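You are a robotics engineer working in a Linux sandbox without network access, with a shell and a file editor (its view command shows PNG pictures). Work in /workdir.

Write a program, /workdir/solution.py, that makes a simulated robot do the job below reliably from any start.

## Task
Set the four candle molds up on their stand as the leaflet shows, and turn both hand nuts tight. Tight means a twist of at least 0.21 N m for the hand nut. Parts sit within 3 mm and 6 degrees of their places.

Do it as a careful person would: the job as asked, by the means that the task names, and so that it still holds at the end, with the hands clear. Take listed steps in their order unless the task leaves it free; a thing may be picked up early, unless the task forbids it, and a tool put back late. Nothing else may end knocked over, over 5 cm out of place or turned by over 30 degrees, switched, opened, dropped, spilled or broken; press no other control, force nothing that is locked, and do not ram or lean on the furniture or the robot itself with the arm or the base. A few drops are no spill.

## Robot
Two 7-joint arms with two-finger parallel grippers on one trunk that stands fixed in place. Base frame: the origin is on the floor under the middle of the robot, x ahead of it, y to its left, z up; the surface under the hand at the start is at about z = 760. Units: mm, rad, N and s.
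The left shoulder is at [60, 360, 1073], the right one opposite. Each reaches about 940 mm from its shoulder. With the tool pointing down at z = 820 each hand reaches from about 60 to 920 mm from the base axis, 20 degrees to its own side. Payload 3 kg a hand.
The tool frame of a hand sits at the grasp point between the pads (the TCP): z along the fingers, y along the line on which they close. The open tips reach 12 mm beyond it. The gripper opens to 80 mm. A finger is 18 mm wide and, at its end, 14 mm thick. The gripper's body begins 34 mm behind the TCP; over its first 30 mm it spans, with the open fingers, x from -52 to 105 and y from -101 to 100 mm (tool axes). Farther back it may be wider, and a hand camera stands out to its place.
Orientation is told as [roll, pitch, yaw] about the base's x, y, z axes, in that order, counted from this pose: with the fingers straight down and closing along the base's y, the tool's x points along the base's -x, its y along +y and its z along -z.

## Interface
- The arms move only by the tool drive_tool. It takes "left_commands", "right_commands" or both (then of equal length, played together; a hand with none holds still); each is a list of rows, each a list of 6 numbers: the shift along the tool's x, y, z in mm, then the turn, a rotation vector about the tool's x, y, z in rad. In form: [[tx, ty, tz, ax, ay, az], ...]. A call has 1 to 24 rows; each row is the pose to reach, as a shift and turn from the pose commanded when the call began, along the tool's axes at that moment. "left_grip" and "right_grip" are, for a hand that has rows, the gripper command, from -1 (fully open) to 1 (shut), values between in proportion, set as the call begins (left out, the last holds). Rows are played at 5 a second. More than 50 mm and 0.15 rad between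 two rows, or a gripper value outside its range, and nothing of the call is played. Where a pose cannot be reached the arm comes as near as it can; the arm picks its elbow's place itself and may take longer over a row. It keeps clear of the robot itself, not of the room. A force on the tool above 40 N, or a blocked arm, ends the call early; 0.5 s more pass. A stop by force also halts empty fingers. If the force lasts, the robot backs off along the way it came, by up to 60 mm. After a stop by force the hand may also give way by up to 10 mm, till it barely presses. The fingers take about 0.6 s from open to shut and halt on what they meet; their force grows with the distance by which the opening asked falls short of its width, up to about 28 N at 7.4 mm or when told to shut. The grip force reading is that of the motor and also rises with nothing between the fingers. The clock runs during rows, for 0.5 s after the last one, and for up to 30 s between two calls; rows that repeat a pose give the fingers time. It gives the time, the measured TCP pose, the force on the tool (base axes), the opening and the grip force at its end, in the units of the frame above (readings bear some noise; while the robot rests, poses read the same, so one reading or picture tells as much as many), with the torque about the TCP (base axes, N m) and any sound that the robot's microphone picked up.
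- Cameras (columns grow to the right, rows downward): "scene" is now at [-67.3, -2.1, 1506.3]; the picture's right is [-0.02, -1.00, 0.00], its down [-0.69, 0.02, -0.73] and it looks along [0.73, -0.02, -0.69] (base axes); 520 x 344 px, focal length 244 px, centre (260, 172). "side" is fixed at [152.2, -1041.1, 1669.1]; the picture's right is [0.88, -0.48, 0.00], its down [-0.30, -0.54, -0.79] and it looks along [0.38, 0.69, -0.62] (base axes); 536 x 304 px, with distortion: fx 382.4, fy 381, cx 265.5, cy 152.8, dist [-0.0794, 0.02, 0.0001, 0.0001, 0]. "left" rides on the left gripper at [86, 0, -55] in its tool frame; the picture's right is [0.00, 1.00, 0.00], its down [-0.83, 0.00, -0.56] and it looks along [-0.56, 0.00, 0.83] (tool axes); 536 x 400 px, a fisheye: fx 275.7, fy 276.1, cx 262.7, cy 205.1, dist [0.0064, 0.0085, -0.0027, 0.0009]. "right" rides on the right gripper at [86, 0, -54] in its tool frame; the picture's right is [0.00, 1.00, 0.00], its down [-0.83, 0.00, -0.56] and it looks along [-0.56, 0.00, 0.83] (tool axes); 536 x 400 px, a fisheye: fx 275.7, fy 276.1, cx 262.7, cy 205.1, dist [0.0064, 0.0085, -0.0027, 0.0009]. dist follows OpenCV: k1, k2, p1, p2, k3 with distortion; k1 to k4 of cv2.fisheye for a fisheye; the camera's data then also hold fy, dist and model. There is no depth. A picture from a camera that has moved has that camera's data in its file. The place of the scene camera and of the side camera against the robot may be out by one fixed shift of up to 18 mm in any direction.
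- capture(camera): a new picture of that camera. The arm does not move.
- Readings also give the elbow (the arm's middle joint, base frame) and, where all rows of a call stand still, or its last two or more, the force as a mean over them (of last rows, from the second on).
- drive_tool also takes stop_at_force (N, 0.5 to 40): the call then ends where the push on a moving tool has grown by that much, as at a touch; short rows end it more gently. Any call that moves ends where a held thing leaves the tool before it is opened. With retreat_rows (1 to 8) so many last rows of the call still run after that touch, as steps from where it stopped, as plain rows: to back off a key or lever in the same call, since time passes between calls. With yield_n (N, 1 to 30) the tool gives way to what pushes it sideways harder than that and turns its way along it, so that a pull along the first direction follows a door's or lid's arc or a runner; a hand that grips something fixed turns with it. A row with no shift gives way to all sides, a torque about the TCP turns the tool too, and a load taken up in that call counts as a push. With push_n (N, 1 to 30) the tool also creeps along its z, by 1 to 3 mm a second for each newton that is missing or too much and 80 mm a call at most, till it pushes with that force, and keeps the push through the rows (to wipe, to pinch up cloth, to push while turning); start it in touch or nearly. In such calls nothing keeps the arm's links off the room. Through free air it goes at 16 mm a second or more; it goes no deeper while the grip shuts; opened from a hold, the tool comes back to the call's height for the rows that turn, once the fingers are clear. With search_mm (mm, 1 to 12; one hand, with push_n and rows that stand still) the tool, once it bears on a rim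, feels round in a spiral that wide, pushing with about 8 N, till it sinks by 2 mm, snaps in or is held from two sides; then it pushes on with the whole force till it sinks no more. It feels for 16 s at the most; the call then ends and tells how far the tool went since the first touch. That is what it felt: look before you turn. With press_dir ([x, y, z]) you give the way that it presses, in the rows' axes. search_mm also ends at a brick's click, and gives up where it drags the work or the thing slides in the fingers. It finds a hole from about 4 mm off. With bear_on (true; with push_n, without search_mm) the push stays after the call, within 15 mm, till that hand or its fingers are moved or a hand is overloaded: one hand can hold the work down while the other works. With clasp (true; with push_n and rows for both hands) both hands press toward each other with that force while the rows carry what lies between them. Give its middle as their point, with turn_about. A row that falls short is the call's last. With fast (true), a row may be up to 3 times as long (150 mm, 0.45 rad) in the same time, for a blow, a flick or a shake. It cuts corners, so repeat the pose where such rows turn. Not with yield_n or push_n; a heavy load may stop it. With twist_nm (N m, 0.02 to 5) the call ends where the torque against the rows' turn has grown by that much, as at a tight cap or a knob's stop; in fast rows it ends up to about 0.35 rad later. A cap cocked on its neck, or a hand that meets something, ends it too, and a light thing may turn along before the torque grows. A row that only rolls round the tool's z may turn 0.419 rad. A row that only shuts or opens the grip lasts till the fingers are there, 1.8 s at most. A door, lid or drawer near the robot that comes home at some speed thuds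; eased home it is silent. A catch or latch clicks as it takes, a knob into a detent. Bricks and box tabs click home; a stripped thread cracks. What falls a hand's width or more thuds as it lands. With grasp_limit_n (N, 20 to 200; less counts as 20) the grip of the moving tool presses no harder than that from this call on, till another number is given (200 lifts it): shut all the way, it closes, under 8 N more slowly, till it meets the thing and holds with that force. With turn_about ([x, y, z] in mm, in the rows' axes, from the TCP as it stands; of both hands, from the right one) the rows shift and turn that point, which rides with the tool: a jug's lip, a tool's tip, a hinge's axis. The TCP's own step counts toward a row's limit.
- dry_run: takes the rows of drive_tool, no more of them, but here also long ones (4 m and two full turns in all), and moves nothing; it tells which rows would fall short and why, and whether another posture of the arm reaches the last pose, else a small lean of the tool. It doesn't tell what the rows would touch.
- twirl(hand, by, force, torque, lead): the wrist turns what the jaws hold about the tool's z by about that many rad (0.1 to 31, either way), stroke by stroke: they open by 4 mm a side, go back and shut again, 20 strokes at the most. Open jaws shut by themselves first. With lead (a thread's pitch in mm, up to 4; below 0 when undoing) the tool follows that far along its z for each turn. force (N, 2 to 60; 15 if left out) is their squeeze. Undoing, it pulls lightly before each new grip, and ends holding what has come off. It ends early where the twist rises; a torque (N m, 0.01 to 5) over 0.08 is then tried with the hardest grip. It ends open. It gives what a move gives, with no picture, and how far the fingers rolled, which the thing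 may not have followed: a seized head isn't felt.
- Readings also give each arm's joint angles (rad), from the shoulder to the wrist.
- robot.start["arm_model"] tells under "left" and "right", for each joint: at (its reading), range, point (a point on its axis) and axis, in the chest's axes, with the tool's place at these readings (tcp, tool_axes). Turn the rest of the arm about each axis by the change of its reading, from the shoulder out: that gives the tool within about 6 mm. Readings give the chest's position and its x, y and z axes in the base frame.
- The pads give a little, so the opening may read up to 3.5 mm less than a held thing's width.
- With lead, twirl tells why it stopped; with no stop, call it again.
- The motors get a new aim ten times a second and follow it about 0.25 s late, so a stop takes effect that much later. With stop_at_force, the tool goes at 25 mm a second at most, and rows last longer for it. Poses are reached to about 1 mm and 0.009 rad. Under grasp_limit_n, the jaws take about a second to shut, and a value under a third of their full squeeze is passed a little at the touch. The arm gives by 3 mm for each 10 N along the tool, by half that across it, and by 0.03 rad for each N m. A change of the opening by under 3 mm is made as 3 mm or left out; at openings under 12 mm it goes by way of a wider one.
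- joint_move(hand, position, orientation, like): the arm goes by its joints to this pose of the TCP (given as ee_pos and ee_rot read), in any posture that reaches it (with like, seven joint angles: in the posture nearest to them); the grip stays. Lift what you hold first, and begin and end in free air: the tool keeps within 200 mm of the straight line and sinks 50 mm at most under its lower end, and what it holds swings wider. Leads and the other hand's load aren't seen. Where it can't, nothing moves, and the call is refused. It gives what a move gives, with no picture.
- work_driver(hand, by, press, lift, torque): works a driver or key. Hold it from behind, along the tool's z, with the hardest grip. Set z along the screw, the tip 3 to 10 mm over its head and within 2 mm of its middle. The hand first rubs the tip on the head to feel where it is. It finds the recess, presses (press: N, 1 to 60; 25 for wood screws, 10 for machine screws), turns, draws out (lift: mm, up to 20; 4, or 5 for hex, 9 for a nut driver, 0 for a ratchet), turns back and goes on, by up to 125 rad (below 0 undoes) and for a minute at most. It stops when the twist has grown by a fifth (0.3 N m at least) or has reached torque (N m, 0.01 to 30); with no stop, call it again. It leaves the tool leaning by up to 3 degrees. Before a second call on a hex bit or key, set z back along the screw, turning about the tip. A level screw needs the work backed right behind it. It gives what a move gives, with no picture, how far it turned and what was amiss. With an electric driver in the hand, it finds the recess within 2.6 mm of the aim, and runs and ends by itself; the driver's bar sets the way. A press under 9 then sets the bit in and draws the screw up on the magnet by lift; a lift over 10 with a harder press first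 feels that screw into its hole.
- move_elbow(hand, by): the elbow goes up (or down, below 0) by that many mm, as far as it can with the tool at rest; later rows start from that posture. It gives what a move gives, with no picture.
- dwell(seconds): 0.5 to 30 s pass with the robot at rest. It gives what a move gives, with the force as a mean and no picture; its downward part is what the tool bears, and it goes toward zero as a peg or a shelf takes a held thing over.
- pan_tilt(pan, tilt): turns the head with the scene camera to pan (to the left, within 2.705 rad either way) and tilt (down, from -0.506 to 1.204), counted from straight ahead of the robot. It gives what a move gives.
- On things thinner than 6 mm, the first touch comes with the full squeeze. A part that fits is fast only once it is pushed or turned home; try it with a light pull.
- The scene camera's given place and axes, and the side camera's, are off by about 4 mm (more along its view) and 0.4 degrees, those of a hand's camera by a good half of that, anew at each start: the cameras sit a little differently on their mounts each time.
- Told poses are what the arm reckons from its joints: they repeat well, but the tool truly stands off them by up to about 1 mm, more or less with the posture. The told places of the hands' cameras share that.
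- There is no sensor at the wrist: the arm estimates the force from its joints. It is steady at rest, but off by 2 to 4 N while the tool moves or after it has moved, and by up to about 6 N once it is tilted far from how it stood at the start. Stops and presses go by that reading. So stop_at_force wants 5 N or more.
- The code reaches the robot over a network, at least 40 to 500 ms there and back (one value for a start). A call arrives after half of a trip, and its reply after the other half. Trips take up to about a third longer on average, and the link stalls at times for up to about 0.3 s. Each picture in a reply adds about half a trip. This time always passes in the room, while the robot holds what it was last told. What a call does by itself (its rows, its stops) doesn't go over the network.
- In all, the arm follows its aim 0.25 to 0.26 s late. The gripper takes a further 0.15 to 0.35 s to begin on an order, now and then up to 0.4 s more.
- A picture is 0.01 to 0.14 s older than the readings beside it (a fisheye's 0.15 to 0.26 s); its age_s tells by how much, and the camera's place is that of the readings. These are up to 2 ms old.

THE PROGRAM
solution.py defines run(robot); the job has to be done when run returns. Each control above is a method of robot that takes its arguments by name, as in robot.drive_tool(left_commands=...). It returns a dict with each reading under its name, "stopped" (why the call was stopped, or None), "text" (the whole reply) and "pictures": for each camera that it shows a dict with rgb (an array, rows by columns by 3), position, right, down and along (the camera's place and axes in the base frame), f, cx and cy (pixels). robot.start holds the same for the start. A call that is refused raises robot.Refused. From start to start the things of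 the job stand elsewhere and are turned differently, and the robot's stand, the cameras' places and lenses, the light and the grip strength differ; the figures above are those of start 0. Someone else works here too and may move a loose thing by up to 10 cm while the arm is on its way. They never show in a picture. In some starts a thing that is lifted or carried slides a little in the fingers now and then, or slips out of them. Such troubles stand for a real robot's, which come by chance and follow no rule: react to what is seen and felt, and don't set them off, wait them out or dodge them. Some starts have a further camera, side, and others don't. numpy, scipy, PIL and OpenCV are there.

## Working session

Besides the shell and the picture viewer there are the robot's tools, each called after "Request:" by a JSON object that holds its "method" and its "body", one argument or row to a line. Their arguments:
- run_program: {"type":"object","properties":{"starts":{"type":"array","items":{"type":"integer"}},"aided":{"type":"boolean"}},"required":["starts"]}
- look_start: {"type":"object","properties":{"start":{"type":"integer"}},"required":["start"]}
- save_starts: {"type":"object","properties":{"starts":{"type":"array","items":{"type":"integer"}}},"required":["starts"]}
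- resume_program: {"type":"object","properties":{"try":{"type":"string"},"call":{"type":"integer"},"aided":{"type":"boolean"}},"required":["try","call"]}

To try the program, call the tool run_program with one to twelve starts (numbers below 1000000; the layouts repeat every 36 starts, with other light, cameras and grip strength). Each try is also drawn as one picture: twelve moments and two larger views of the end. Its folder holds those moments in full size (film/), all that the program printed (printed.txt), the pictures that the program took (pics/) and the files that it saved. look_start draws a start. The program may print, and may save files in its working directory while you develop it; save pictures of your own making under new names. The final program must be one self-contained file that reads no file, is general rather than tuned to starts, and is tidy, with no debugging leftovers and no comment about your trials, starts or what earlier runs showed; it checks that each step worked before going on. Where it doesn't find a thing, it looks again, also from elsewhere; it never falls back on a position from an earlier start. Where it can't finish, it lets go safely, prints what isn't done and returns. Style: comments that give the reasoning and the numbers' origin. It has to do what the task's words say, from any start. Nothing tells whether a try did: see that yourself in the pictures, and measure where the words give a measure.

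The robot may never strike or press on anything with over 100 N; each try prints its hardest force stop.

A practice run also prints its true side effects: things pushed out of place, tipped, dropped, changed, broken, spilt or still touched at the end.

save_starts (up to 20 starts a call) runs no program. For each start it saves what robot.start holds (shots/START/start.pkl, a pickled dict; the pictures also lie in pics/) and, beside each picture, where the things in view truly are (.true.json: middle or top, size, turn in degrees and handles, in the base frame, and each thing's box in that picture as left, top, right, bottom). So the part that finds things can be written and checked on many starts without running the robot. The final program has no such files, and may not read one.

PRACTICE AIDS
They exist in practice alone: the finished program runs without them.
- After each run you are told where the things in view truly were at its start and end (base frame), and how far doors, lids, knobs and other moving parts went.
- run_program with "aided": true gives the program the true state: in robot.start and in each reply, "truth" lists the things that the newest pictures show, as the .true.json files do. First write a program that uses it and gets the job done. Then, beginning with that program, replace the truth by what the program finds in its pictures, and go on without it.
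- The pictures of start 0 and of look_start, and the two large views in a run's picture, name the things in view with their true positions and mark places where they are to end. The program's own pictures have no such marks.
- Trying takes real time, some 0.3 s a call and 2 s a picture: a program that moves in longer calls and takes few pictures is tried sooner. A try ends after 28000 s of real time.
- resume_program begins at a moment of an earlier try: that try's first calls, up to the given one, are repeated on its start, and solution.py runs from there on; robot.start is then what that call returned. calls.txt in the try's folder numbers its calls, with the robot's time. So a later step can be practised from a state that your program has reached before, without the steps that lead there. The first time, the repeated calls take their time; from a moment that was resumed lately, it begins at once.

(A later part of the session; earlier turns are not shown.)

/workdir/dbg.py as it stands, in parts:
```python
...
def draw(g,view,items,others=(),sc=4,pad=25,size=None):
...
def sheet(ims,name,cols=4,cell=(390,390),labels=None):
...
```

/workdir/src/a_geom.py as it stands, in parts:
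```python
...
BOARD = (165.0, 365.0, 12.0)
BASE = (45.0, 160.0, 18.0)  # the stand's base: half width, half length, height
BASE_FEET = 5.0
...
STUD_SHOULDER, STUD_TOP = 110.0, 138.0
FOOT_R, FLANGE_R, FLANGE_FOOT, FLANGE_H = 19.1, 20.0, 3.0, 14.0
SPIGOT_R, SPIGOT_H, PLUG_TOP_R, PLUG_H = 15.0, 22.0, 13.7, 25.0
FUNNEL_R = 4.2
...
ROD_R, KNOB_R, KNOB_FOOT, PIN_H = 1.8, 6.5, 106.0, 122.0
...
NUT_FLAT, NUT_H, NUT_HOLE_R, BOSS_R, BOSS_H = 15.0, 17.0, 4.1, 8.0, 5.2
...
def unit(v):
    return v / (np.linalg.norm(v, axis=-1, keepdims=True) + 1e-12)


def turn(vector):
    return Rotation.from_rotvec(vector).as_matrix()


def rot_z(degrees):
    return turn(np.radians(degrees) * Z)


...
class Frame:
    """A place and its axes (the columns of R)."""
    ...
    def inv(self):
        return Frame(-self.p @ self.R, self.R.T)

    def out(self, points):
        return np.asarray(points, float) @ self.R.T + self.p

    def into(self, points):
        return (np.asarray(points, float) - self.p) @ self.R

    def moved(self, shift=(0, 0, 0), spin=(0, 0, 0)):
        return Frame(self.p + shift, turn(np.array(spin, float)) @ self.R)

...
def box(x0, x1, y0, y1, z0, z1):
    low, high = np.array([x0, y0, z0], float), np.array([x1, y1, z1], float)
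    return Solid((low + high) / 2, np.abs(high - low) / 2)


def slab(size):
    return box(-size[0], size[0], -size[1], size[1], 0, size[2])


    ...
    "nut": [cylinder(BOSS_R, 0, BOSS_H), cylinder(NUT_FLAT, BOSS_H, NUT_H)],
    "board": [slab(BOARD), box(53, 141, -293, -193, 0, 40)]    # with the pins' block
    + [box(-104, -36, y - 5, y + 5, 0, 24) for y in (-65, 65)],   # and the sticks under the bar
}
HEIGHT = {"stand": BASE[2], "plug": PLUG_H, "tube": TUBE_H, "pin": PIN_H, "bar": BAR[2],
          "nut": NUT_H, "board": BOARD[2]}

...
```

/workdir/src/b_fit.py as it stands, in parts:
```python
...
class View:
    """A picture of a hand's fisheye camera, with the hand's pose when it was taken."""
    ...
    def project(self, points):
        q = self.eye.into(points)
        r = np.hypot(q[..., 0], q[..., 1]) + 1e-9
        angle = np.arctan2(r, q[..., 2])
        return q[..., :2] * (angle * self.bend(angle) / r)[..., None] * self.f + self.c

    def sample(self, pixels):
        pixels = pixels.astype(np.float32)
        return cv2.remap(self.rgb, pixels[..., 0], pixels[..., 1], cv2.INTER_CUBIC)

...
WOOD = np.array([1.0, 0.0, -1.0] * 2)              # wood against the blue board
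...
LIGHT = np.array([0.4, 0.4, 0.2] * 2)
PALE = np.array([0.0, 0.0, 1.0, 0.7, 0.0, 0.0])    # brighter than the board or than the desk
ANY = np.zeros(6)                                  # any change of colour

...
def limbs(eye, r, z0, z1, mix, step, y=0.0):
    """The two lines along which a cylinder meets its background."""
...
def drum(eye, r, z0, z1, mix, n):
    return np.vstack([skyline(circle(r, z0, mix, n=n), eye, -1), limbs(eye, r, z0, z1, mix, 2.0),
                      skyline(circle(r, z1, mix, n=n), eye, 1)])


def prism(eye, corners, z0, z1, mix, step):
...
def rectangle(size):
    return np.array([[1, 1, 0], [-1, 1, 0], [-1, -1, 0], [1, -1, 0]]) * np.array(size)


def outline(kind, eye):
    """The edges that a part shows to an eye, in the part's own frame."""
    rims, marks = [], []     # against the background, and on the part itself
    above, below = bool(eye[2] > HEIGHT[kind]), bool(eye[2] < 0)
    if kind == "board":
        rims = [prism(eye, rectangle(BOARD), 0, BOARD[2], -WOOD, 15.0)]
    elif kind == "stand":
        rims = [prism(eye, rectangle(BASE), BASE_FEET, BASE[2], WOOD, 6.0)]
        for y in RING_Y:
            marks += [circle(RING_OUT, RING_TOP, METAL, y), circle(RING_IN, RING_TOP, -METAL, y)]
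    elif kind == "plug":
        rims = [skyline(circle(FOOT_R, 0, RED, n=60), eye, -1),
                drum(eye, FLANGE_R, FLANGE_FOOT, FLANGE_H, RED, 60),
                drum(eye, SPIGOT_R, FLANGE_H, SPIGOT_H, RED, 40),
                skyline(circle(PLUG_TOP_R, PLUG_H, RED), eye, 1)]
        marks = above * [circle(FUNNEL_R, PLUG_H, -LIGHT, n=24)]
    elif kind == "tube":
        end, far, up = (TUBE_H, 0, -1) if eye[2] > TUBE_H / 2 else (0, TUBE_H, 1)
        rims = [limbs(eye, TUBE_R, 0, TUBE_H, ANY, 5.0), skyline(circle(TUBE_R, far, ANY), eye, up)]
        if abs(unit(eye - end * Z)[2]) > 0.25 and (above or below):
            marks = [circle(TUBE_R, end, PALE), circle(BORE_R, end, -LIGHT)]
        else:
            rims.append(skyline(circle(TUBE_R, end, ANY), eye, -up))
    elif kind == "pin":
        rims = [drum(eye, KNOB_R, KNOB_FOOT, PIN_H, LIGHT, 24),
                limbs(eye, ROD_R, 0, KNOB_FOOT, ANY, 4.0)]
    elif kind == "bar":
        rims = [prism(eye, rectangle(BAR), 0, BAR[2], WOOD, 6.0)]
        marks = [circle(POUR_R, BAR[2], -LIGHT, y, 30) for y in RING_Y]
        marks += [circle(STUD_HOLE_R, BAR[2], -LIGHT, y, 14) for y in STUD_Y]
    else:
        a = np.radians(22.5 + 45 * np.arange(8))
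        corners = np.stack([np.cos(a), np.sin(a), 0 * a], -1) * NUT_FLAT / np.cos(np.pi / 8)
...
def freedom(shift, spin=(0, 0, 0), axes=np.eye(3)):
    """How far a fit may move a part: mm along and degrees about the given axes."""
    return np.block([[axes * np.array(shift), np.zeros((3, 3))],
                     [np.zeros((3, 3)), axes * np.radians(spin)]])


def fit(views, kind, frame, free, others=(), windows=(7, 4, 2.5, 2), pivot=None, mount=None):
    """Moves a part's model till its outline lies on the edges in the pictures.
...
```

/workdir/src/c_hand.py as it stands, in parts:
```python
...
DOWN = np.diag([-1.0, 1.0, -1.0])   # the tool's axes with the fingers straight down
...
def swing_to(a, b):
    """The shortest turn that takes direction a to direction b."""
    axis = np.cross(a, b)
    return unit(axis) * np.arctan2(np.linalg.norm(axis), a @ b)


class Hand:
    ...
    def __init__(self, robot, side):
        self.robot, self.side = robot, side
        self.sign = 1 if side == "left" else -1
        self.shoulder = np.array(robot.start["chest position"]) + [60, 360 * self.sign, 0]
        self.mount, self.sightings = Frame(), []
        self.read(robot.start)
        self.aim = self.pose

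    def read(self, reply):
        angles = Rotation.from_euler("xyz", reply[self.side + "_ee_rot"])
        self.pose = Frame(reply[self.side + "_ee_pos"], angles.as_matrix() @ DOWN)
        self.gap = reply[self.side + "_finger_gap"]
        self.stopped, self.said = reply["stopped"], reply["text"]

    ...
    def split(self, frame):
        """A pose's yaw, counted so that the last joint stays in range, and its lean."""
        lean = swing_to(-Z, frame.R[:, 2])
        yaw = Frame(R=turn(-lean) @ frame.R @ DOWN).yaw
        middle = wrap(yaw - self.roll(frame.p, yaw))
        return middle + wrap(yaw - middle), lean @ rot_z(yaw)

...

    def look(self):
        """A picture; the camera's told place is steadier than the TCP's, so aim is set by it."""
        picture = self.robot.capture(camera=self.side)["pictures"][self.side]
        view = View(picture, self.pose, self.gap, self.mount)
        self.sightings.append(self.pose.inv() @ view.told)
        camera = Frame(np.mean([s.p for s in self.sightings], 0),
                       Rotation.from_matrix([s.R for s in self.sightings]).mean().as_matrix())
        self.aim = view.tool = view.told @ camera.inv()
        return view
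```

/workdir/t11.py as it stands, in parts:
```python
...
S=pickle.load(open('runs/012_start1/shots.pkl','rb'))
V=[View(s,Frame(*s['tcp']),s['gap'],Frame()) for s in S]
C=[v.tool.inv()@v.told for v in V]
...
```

```bash
cd /workdir && python3 - <<'E'
def sub(p,a,b):
    s=open(p).read(); assert a in s,(p,a); open(p,'w').write(s.replace(a,b))
p='src/a_geom.py'
sub(p,"FOOT_R, FLANGE_R, FLANGE_FOOT, FLANGE_H = 19.1, 20.0, 3.0, 14.0","FOOT_R, FLANGE_R, FLANGE_FOOT, FLANGE_H = 19.1, 20.0, 2.2, 14.0")
sub(p,"SPIGOT_R, SPIGOT_H, PLUG_TOP_R, PLUG_H = 15.0, 22.0, 13.7, 25.0","SPIGOT_R, SPIGOT_H, PLUG_TOP_R, PLUG_H = 15.2, 22.0, 13.7, 25.0")
sub(p,"BASE = (45.0","""BLOCK, BLOCK_AT = (43.0, 47.5, 28.0), (95.0, -242.5, 12.0)    # the pins' block, fixed on it
BLOCK_HOLES = [(x, y, 4.0) for x in (-25, 25) for y in (-27.5, 27.5)]    # their floors
BASE = (45.0""")
sub(p,'''    "board": [slab(BOARD), box(53, 141, -293, -193, 0, 40)]    # with the pins' block
    + [box(-104, -36, y - 5, y + 5, 0, 24) for y in (-65, 65)],   # and the sticks under the bar
''','''    "block": [slab(BLOCK)],
    "board": [slab(BOARD)] + [box(-104, -36, y - 5, y + 5, 0, 24) for y in (-65, 65)],  # bar rests
''')
sub(p,'''"nut": NUT_H, "board": BOARD[2]}''','''"nut": NUT_H, "block": BLOCK[2], "board": BOARD[2]}''')
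p='src/b_fit.py'
sub(p,'''    elif kind == "stand":
''','''    elif kind == "block":
        rims = [prism(eye, rectangle(BLOCK), 0, BLOCK[2], WOOD, 4.0)]
    elif kind == "stand":
''')
sub(p,"drum(eye, KNOB_R, KNOB_FOOT, PIN_H, LIGHT, 24)","drum(eye, KNOB_R, KNOB_FOOT, PIN_H, KNOB, 24)")
sub(p,"ANY = np.zeros(6) ","KNOB = np.array([0.4, 0.4, 0.2, 1.0, 0.0, -1.0])   # lighter or yellower\nANY = np.zeros(6) ")
open(p,'a').write('''

def rod_contrast(view, frame):
    """How well both sides of a pin's rod lie on edges. It mirrors the room, so one may mislead."""
    rows = limbs(frame.into(view.eye.p), ROD_R, 10, KNOB_FOOT, ANY, 2.0)
    inner, outer = view.sample(view.project(frame.out(
        [rows[:, :3] + d * rows[:, 6:9] for d in (-0.6, 0.6)])))
    return np.sqrt(np.linalg.norm(inner - outer, axis=-1)).reshape(2, -1).min(0).sum()
''')
p='src/c_hand.py'
sub(p,"self.mount, self.sightings = Frame(), []","self.mount, self.bias, self.sightings = Frame(), np.zeros(3), []")
sub(p,'''        self.pose = Frame(reply[self.side + "_ee_pos"], angles.as_matrix() @ DOWN)
''','''        self.reading = Frame(reply[self.side + "_ee_pos"], angles.as_matrix() @ DOWN)
        self.pose = self.reading.moved(self.bias)
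''')
s=open(p).read(); i=s.index("    def look(self):")
open(p,'w').write(s[:i]+'''    def look(self):
        """A picture. The camera's told place is steadier than the TCP's, so it sets the aim.

        The two readings differ by the camera's seat and by a fixed shift of up to 1 mm.
        """
        picture = self.robot.capture(camera=self.side)["pictures"][self.side]
        view = View(picture, self.pose, self.gap, self.mount)
        self.sightings.append((self.reading, view.told))
        rows = [np.hstack([tcp.R, np.eye(3)]) for tcp, _ in self.sightings] + [0.3 * np.eye(6)[3:]]
        shifts = [eye.p - tcp.p for tcp, eye in self.sightings] + [np.zeros(3)]
        seat, self.bias = np.split(np.linalg.lstsq(np.vstack(rows), np.hstack(shifts))[0], 2)
        axes = Rotation.from_matrix([tcp.R.T @ eye.R for tcp, eye in self.sightings]).mean()
        self.aim = self.pose = view.tool = view.told @ Frame(seat, axes.as_matrix()).inv()
        return view
''')
E
python3 -c "import numpy; print(numpy.__version__)"
cat > t12.py <<'E'
from t11 import *
ims=[]; b=Frame([740,-160,760])@Frame(BLOCK_AT)
for n,h in zip(range(4,8),(1,0,3,2)):
    i=9*n; q=fit(V[i:i+2],'block',b,freedom((2,2,.5),(0,0,1)),windows=(6,4,2.5,2)); blk=q.frame
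    start=blk@Frame(BLOCK_HOLES[h]); tilts=[Frame(start.p,rot_z(a)@turn(np.radians(2.4)*Y)@rot_z(-a)) for a in range(0,360,90)]
    F=[fit(V[i:i+2],'pin',s,freedom((.3,.3,.3),(2,2,0)),[('block',blk)],(7,4,2.5,2),pivot=12) for s in [start]+tilts]
    p=max(F,key=lambda f:f.merit)
    print('block',blk.p,q.score,'pin',p.frame.out(61*Z),'tip',p.frame.p,'tilt %.1f'%p.frame.tilt,['%.2f'%f.score for f in F],[t['centre'] for t in S[i]['truth'] if t['name']=='wick pin' and np.linalg.norm(np.array(t['centre'])-p.frame.out(61*Z))<9])
    ims+=[draw(g,v,[('pin',p.frame)],[('block',blk)],pad=10) for v in V[i:i+2]]
    held=V[i+2].tool.inv()@p.frame; a=held.R[:,2]; held=Frame(held.p*[1,0,1],turn(swing_to(a,unit(a*[1,0,1])))@held.R)
    for j in(3,4,5):
        v=V[i+j]; C=[]
        for ky in np.arange(-1,1.1,.25):
          for ty in np.arange(-8,8.1,.25):
            f=Frame(held.p+ty*Y,turn(swing_to(held.R[:,2],unit(held.R[:,2]*115+(ky-ty)*Y)))@held.R); C.append((rod_contrast(v,v.tool@f),ky,ty,f))
        c,ky,ty,f=max(C,key=lambda c:c[0]); f=v.tool@f
        print('   ',S[i+j]['tag'],round(c),round(np.median([c[0] for c in C])),ky,ty,'centre',f.out(61*Z),'tip',f.p,'tilt %.1f'%f.tilt,[(t['centre'],t['tilt']) for t in S[i+j]['truth'] if t['name']=='wick pin' and np.linalg.norm(np.array(t['centre'])-f.out(61*Z))<9])
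        if j>3: ims.append(draw(g,v,[('pin',f)],pad=14))
sheet(ims,'v/a.png',8,(190,520))
E
python3 t12.py
```

```text
2.3.5
cam,bias [ 85.63  -0.01 -54.53  -0.29  -0.7    0.37] resid 0.19405676493794574
[ 799.57 -160.48  772.04] 0.00865755296274549 0.8500347141865309 [-1.16 -0.53  2.45] [-0.01 -0.2   0.01]
block [ 834.89 -403.12  772.23] 0.9705882352941176 pin [ 811.45 -373.96  837.12] tip [ 809.77 -375.63  776.16] tilt 2.2 ['0.93', '0.94', '0.95', '0.51', '0.57'] [[812.0, -373.0, 837.0]]
    lifted 265 141 -1.0 0.5 centre [ 812.02 -374.97  877.2 ] tip [ 809.87 -376.28  816.25] tilt 2.4 [([812.0, -374.0, 877.0], 3)]
    over 261 139 -0.25 1.0 centre [803.74 -63.52 992.94] tip [806.47 -63.61 932.  ] tilt 2.6 [([804.0, -63.0, 992.0], 3)]
    before 233 123 0.25 0.5 centre [804.5  -64.21 877.48] tip [807.13 -63.91 816.54] tilt 2.5 [([805.0, -64.0, 877.0], 3)]
block [ 834.6  -403.32  772.23] 0.9509803921568627 pin [ 810.92 -429.09  837.14] tip [ 809.31 -431.24  776.2 ] tilt 2.5 ['0.74', '0.39', '0.74', '0.54', '0.38'] [[812.0, -428.0, 837.0]]
    lifted 410 149 0.5 -1.75 centre [ 810.19 -427.95  876.98] tip [ 808.44 -429.72  816.03] tilt 2.3 [([811.0, -428.0, 876.0], 3)]
    over 260 151 0.5 -0.75 centre [ 794.82 -129.67  992.45] tip [ 794.28 -131.9   931.5 ] tilt 2.1 [([796.0, -129.0, 992.0], 3)]
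    before 252 143 0.25 -1.0 centre [ 798.93 -129.08  875.36] tip [ 798.39 -131.29  814.41] tilt 2.1 [([800.0, -128.0, 875.0], 2)]
block [ 834.54 -403.01  772.39] 0.9803921568627451 pin [ 861.62 -373.66  837.27] tip [ 859.23 -375.22  776.34] tilt 2.7 ['0.88', '0.89', '0.89', '0.36', '0.41'] [[862.0, -373.0, 837.0]]
    lifted 300 149 0.75 1.75 centre [ 860.65 -374.87  877.52] tip [ 859.89 -375.06  816.52] tilt 0.7 [([861.0, -374.0, 877.0], 1)]
    over 308 174 0.0 1.75 centre [ 799.7  -195.14  993.62] tip [ 798.58 -195.16  932.63] tilt 1.1 [([800.0, -194.0, 993.0], 1)]
    before 209 136 0.75 0.25 centre [ 800.   -194.99  876.92] tip [ 800.09 -194.8   815.92] tilt 0.2 [([800.0, -194.0, 876.0], 1)]
block [ 834.27 -403.06  772.4 ] 0.9754901960784313 pin [ 857.8  -428.81  837.36] tip [ 859.55 -430.55  776.41] tilt 2.3 ['0.50', '0.52', '0.54', '0.51', '0.25'] [[858.0, -428.0, 837.0]]
    lifted 413 140 0.5 -0.5 centre [ 857.61 -429.08  878.09] tip [ 859.85 -429.43  817.13] tilt 2.1 [([858.0, -429.0, 877.0], 3)]
    over 228 149 0.5 0.0 centre [ 796.88 -259.9   993.46] tip [ 795.61 -262.05  932.51] tilt 2.3 [([798.0, -259.0, 993.0], 3)]
    before 225 136 0.25 0.25 centre [ 796.83 -259.97  878.23] tip [ 795.26 -262.08  817.28] tilt 2.5 [([798.0, -259.0, 878.0], 3)]
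```

View /workdir/v/a.png

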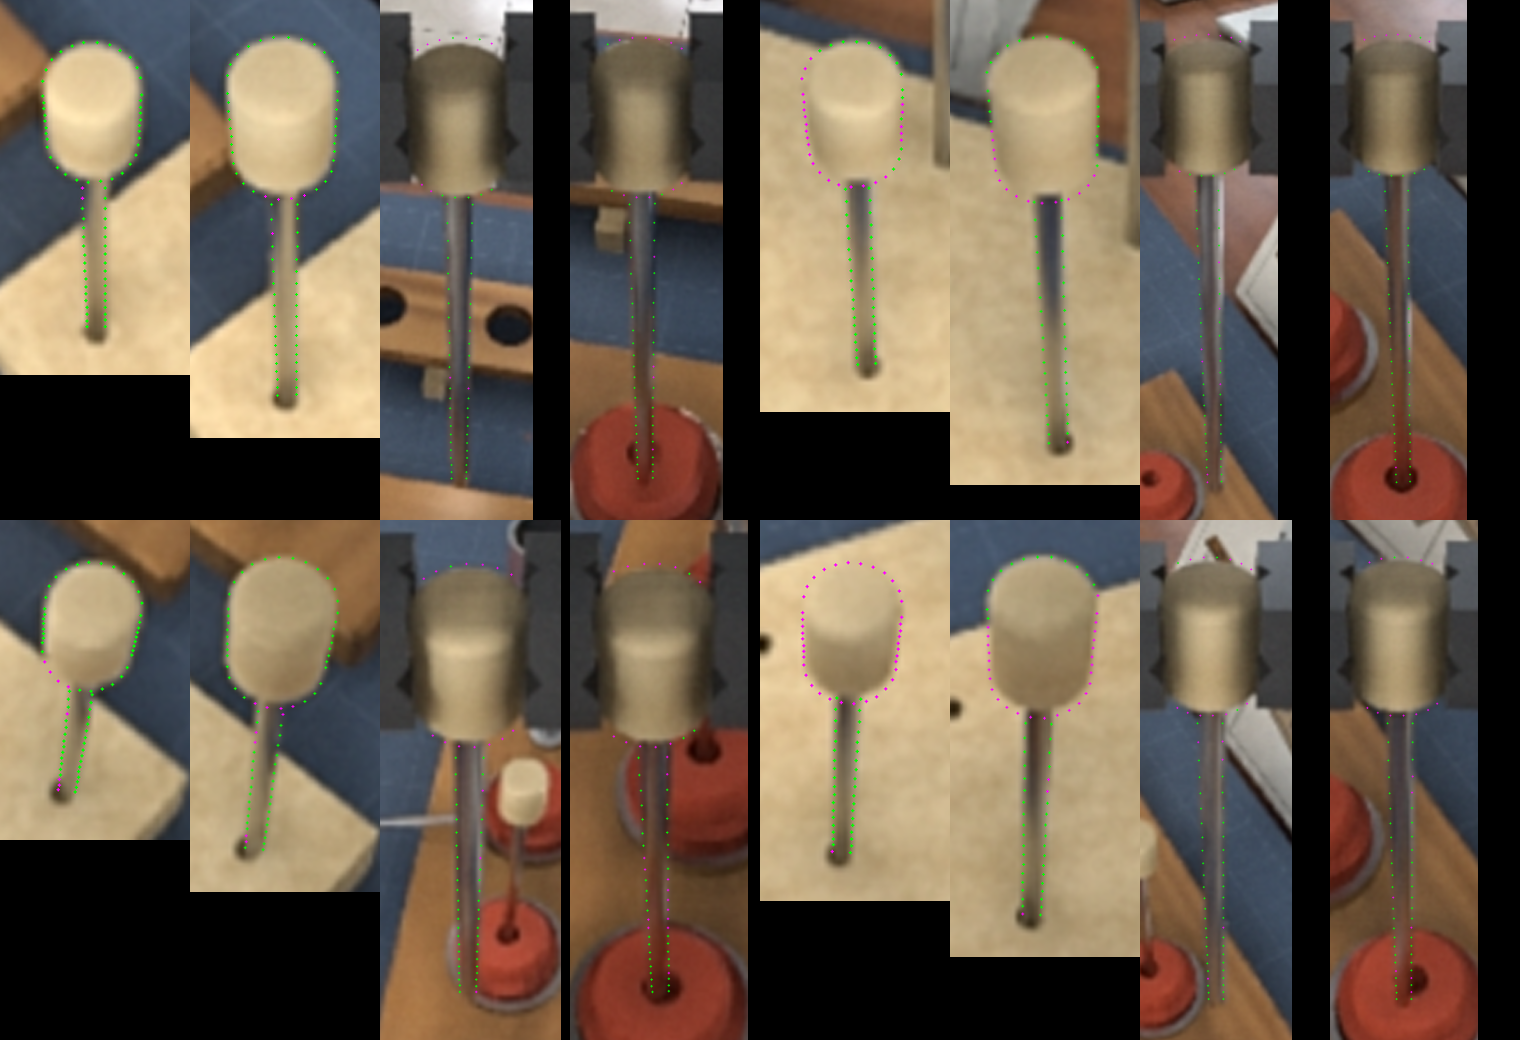

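```bash
cd /workdir && grep -h -i -E "twist|rolled" runs/007_start*/printed.txt | cut -c1-300 | head -8; ls runs/012_start1 runs/012_start1/pics | head -14; head -5 runs/012_start1/calls.txt | cut -c1-200; grep -h -E "bar" runs/006_start0/printed.txt runs/007_start0/printed.txt | cut -c1-200 | head
```

```text
runs/012_start1:
calls.txt
film
film.png
pics
printed.txt
shots.pkl
solution.py

runs/012_start1/pics:
000_left.json
000_left.png
000_right.json
000_right.png
1 3.7 s drive_tool
2 6.4 s drive_tool
3 10.4 s drive_tool
4 10.6 s capture
5 12.7 s drive_tool
    true bar held clamp bar [670.0, -160.0, 789.0] -90.0 0 [784.0, 794.0]
    true bar up clamp bar [669.0, -160.0, 937.0] -90.0 0 [932.0, 942.0]
    true bar over clamp bar [800.0, -160.0, 918.0] -90.0 0 [913.0, 924.0]
    true bar over mold stand [800.0, -160.0, 841.0] -90.0 0 [772.0, 910.0]
    true bar over clamp bar [800.0, -160.0, 919.0] -90.0 0 [913.0, 924.0]
    true bar over mold stand [800.0, -160.0, 841.0] -90.0 0 [772.0, 910.0]
    true bar down clamp bar [800.0, -160.0, 887.0] -90.0 0 [882.0, 892.0]
    true bar down clamp bar [800.0, -160.0, 887.0] -90.0 0 [882.0, 892.0]
    true bar let go clamp bar [800.0, -160.0, 887.0] -90.0 0 [882.0, 892.0]
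```

```bash
cd /workdir && tail -32 runs/007_start72/printed.txt | cut -c1-260; grep -n "twirl" -B2 -A6 runs/007_start72/solution.py | tail -30 | cut -c1-220
```

```text
go right [ 759.9 -160.4  970.4] [-0.1 -0.4  0.4] [-0.005  0.002  0.791] F [1.2, 0.1, 0.5] T [-0.04, 0.03, 0.04] gap 80.1 0.1 t 19.8 
go right [ 760.2 -160.7  969.5] [ 0.2 -0.7 -0.5] [0.004 0.    1.571] F [-1.7, 0.9, 0.4] T [-0.17, -0.18, 0.18] gap 80.1 0.0 t 22.1 
go right [780.  -99.1 970.7] [0.  0.9 0.7] [ 0.    -0.344  1.571] F [-1.2, 0.3, 1.2] T [0.15, -0.18, 0.03] gap 80.1 0.1 t 23.8 
go right [ 780.1 -220.8  969.4] [ 0.1 -0.8 -0.6] [-0.002  0.433  1.566] F [-0.8, 0.3, 1.5] T [0.1, -0.13, 0.14] gap 80.1 0.1 t 26.1 
go right [ 760.5 -159.7  970.9] [0.5 0.3 0.9] [2.000e-03 3.000e-03 2.358e+00] F [-1.5, -0.8, -0.2] T [0.14, -0.3, -0.11] gap 80.1 0.0 t 28.6 
go right [ 760.4 -158.9  969.3] [ 0.4  1.1 -0.7] [-2.000e-03 -2.000e-03 -3.138e+00] F [-0.4, 0.7, 1.9] T [0.11, -0.15, 0.08] gap 80.1 0.1 t 30.9 
go right [789.8 -99.8 949.9] [-0.2  0.2 -0.1] [-0.004  0.52   3.135] F [0.1, 1.5, 1.6] T [-0.06, 0.04, -0.11] gap 80.1 0.0 t 32.9 
go right [ 790.3 -220.3  949.8] [ 0.3 -0.3 -0.2] [-0.007  0.524  3.138] F [-0.3, 1.9, 0.1] T [-0.11, -0.19, 0.03] gap 80.1 0.0 t 34.8 
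go right [ 689.9 -160.3  949.8] [-0.1 -0.3 -0.2] [-2.00e-03  5.00e-03 -3.14e+00] F [-0.3, -1.4, 2.0] T [0.26, -0.26, 0.0] gap 80.1 0.0 t 36.7 
go right [ 689.6 -160.1  900.2] [-0.4 -0.1  0.2] [2.00e-03 3.51e-01 3.14e+00] F [0.4, 1.1, 1.8] T [-0.01, 0.02, 0.0] gap 80.1 0.1 t 38.4 
go right [ 800.4 -400.1  959.8] [ 0.4 -0.1 -0.2] [-0.004  0.26  -3.138] F [-0.4, 1.6, 0.7] T [-0.17, -0.12, -0.03] gap 80.1 0.1 t 40.9 
go right [ 849.8 -400.4  940.4] [-0.2 -0.4  0.4] [-2.000e-03  4.360e-01 -3.142e+00] F [-1.5, -0.3, 1.4] T [-0.01, -0.19, 0.11] gap 80.1 0.1 t 42.4 
go right [ 799.5 -400.3  959.6] [-0.5 -0.3 -0.4] [0.002 0.003 1.569] F [-0.6, 0.8, 0.3] T [0.08, -0.35, -0.01] gap 80.1 0.0 t 45.9 
go right [ 800.  -400.2  959.9] [ 0.  -0.2 -0.1] [-0.002 -0.175 -0.002] F [-0.6, 2.4, -0.8] T [-0.14, -0.2, -0.01] gap 80.1 0.0 t 49.4 
go right [ 789.4 -400.2  939.9] [-0.6 -0.2 -0.1] [ 0.    -0.529 -0.003] F [0.0, 2.3, 0.4] T [-0.09, -0.31, -0.08] gap 80.1 0.1 t 51.0 
go right [ 615.4 -368.9  900.3] [0.4 0.1 0.3] [-0.005 -0.007  0.   ] F [0.2, -1.3, -0.1] T [0.23, -0.1, 0.12] gap 80.1 0.1 t 53.1 
go right [ 614.9 -369.1  820.4] [-0.1 -0.1  0.4] [-0.005  0.002 -0.002] F [0.1, -0.5, -0.9] T [0.05, -0.12, 0.08] gap 80.1 0.0 t 54.6 
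go right [ 615.  -369.   820.4] [0.  0.  0.4] [0.004 0.264 1.047] F [-0.2, 1.3, -0.3] T [-0.13, -0.13, 0.09] gap 80.1 0.1 t 57.3 
go right [ 614.5 -369.   820.5] [-0.5  0.   0.5] [ 2.000e-03 -3.530e-01  2.096e+00] F [-0.4, 1.3, -0.9] T [0.04, -0.15, 0.04] gap 80.1 0.1 t 60.3 
go right [ 614.6 -369.4  999.8] [-0.4 -0.4 -0.2] [ 2.000e-03 -3.510e-01  2.095e+00] F [1.1, -0.4, -2.4] T [0.18, 0.02, 0.18] gap 80.1 0.1 t 62.2 
go right [ 449.8 -449.8 1050.1] [-0.2  0.2  0.1] [-0.002 -0.004  0.515] F [-1.1, -0.5, 0.0] T [0.12, -0.31, 0.03] gap 80.1 0.1 t 65.3 
go left [ 700.   120.  1018.5] [ 0.   0.  -1.5] [0.002 0.002 0.   ] F [-0.8, 0.5, 1.0] T [0.07, -0.04, -0.11] gap 80.1 0.1 t 68.2 
go left [720.4 150.9 900.5] [0.4 0.9 0.5] [ 0.     0.002 -0.002] F [-1.0, 1.5, 1.1] T [-0.09, -0.01, -0.06] gap 80.1 0.0 t 69.9 
go left [700.2 150.6 899.5] [ 0.2  0.6 -0.5] [-0.004 -0.522  0.007] F [1.2, 1.3, -0.4] T [-0.13, 0.1, -0.25] gap 80.1 0.2 t 71.8 
go left [720.1 150.5 899.7] [ 0.1  0.5 -0.3] [-1.000e-03  2.000e-03 -1.047e+00] F [1.0, 1.2, 1.2] T [-0.2, 0.32, 0.03] gap 80.1 0.1 t 74.9 
go left [700.3 150.  899.4] [ 0.3  0.  -0.6] [ 2.000e-03  0.000e+00 -2.096e+00] F [1.0, -0.1, -0.4] T [0.03, 0.2, -0.12] gap 80.1 0.1 t 77.7 
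go left [699.7 120.  900.4] [-0.3  0.   0.4] [-1.00e-03  4.00e-03  3.14e+00] F [0.7, 1.0, 3.2] T [0.05, 0.19, -0.1] gap 80.1 0.1 t 80.4 
go left [739.5 135.4 889.9] [-0.5  0.4 -0.1] [ 0.     0.523 -3.14 ] F [1.1, 0.5, 1.7] T [-0.07, 0.08, -0.14] gap 80.1 0.0 t 82.3 
go left [632.1 194.6 889.9] [ 0.1 -0.4 -0.1] [-2.000e-03  2.650e-01  3.141e+00] F [1.4, -0.7, 1.5] T [-0.01, 0.17, -0.13] gap 80.1 0.0 t 84.0 
go left [632.  195.1 830.1] [0.  0.1 0.1] [-2.00e-03  1.74e-01  3.14e+00] F [0.2, -0.9, 2.9] T [0.04, 0.2, -0.05] gap 80.1 0.1 t 85.5 
go left [631.8 195.1 829.9] [-0.2  0.1 -0.1] [ 0.     0.004 -1.569] F [0.7, 1.3, 1.3] T [-0.1, 0.24, -0.17] gap 80.1 0.1 t 89.1 
go left [632.1 195.1 831. ] [0.1 0.1 1. ] [ 0.002 -0.523 -0.175] F [1.0, -0.9, -0.8] T [0.02, 0.11, -0.12] gap 80.1 0.1 t 92.5 
```

```bash
cd /workdir && grep -l twirl runs/*/solution.py; grep -h -i -E "twirl|twist|nut" runs/006_start0/printed.txt runs/005_start0/printed.txt 2>/dev/null | cut -c1-330 | tail -22; grep -h -A4 "twirl" runs/006_start0/solution.py | cut -c1-250
```

```text
runs/006_start0/solution.py
    true nut over hand nut [689.0, -523.0, 780.0] 98.0 0 [772.0, 789.0]
    true nut touch hand nut [800.0, -300.0, 912.0] -75.0 0 [903.0, 920.0]
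    true nut touch hand nut [689.0, -523.0, 780.0] 98.0 0 [772.0, 789.0]
    true nut search hand nut [799.0, -307.0, 912.0] -73.0 0 [903.0, 920.0]
    true nut search hand nut [689.0, -523.0, 780.0] 98.0 0 [772.0, 789.0]
twirl right [ 799.1 -307.4  915.4]  [-0.011 -0.009 -1.532] F [0.2, -0.7, -0.3] T [0.18, -0.18, 0.02] gap 48.4 0.0 t 109.6 ['fingers rolled: 12.008', 'strokes: 5']
    true tw hand nut [799.0, -307.0, 909.0] -39.0 0 [901.0, 918.0]
    true tw hand nut [689.0, -523.0, 780.0] 98.0 0 [772.0, 789.0]
twirl right [ 798.9 -307.6  913.3]  [-0.018 -0.002 -0.972] F [2.5, 0.3, -1.7] T [-0.13, 0.05, 0.12] gap 48.4 0.2 t 162.2 ['fingers rolled: 12.008', 'strokes: 5']
    true tw hand nut [799.0, -307.0, 907.0] -3.0 0 [898.0, 915.0]
    true tw hand nut [689.0, -523.0, 780.0] 98.0 0 [772.0, 789.0]
twirl right [ 798.1 -308.1  911.4]  [-0.019  0.011 -0.402] F [0.5, -0.2, 0.7] T [0.04, -0.17, 0.06] gap 48.4 0.0 t 215.3 ['fingers rolled: 12.008', 'strokes: 5']
    true tw hand nut [798.0, -308.0, 905.0] 45.0 0 [896.0, 913.0]
    true tw hand nut [689.0, -523.0, 780.0] 98.0 0 [772.0, 789.0]
twirl right [ 797.6 -307.7  911. ]  [0.023 0.007 1.517] F [1.4, -1.2, -0.5] T [0.17, 0.11, 0.06] gap 46.0 0.0 t 241.7 ['fingers rolled: 1.78', 'strokes: 3', 'stopped: the twist at the wrist rose to the torque asked for']
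    true tw hand nut [797.0, -308.0, 904.0] -67.0 0 [896.0, 913.0]
    true tw hand nut [689.0, -523.0, 780.0] 98.0 0 [772.0, 789.0]
twirl right [ 797.4 -307.   911.1]  [0.007 0.007 1.445] F [0.9, -0.9, -1.1] T [0.15, -0.1, 0.05] gap 46.4 0.0 t 254.8 ['fingers rolled: 0.017', 'strokes: 2', 'stopped: the twist at the wrist rose to the torque asked for']
    true tw hand nut [797.0, -308.0, 904.0] -67.0 0 [896.0, 913.0]
    true tw hand nut [689.0, -523.0, 780.0] 98.0 0 [772.0, 789.0]
    true end hand nut [797.0, -308.0, 904.0] -67.0 0 [896.0, 913.0]
    true end hand nut [689.0, -523.0, 780.0] 98.0 0 [772.0, 789.0]
        b.last=robot.twirl(hand=h,by=12,force=20,torque=0.3,lead=1.25); b.sync(h); b.say(h,'twirl'); b.shot(h,'tw',['hand nut'])
    b.go(h,b.cmd[h][0]+[0,0,60]); b.shot(h,'end',['hand nut'])
```

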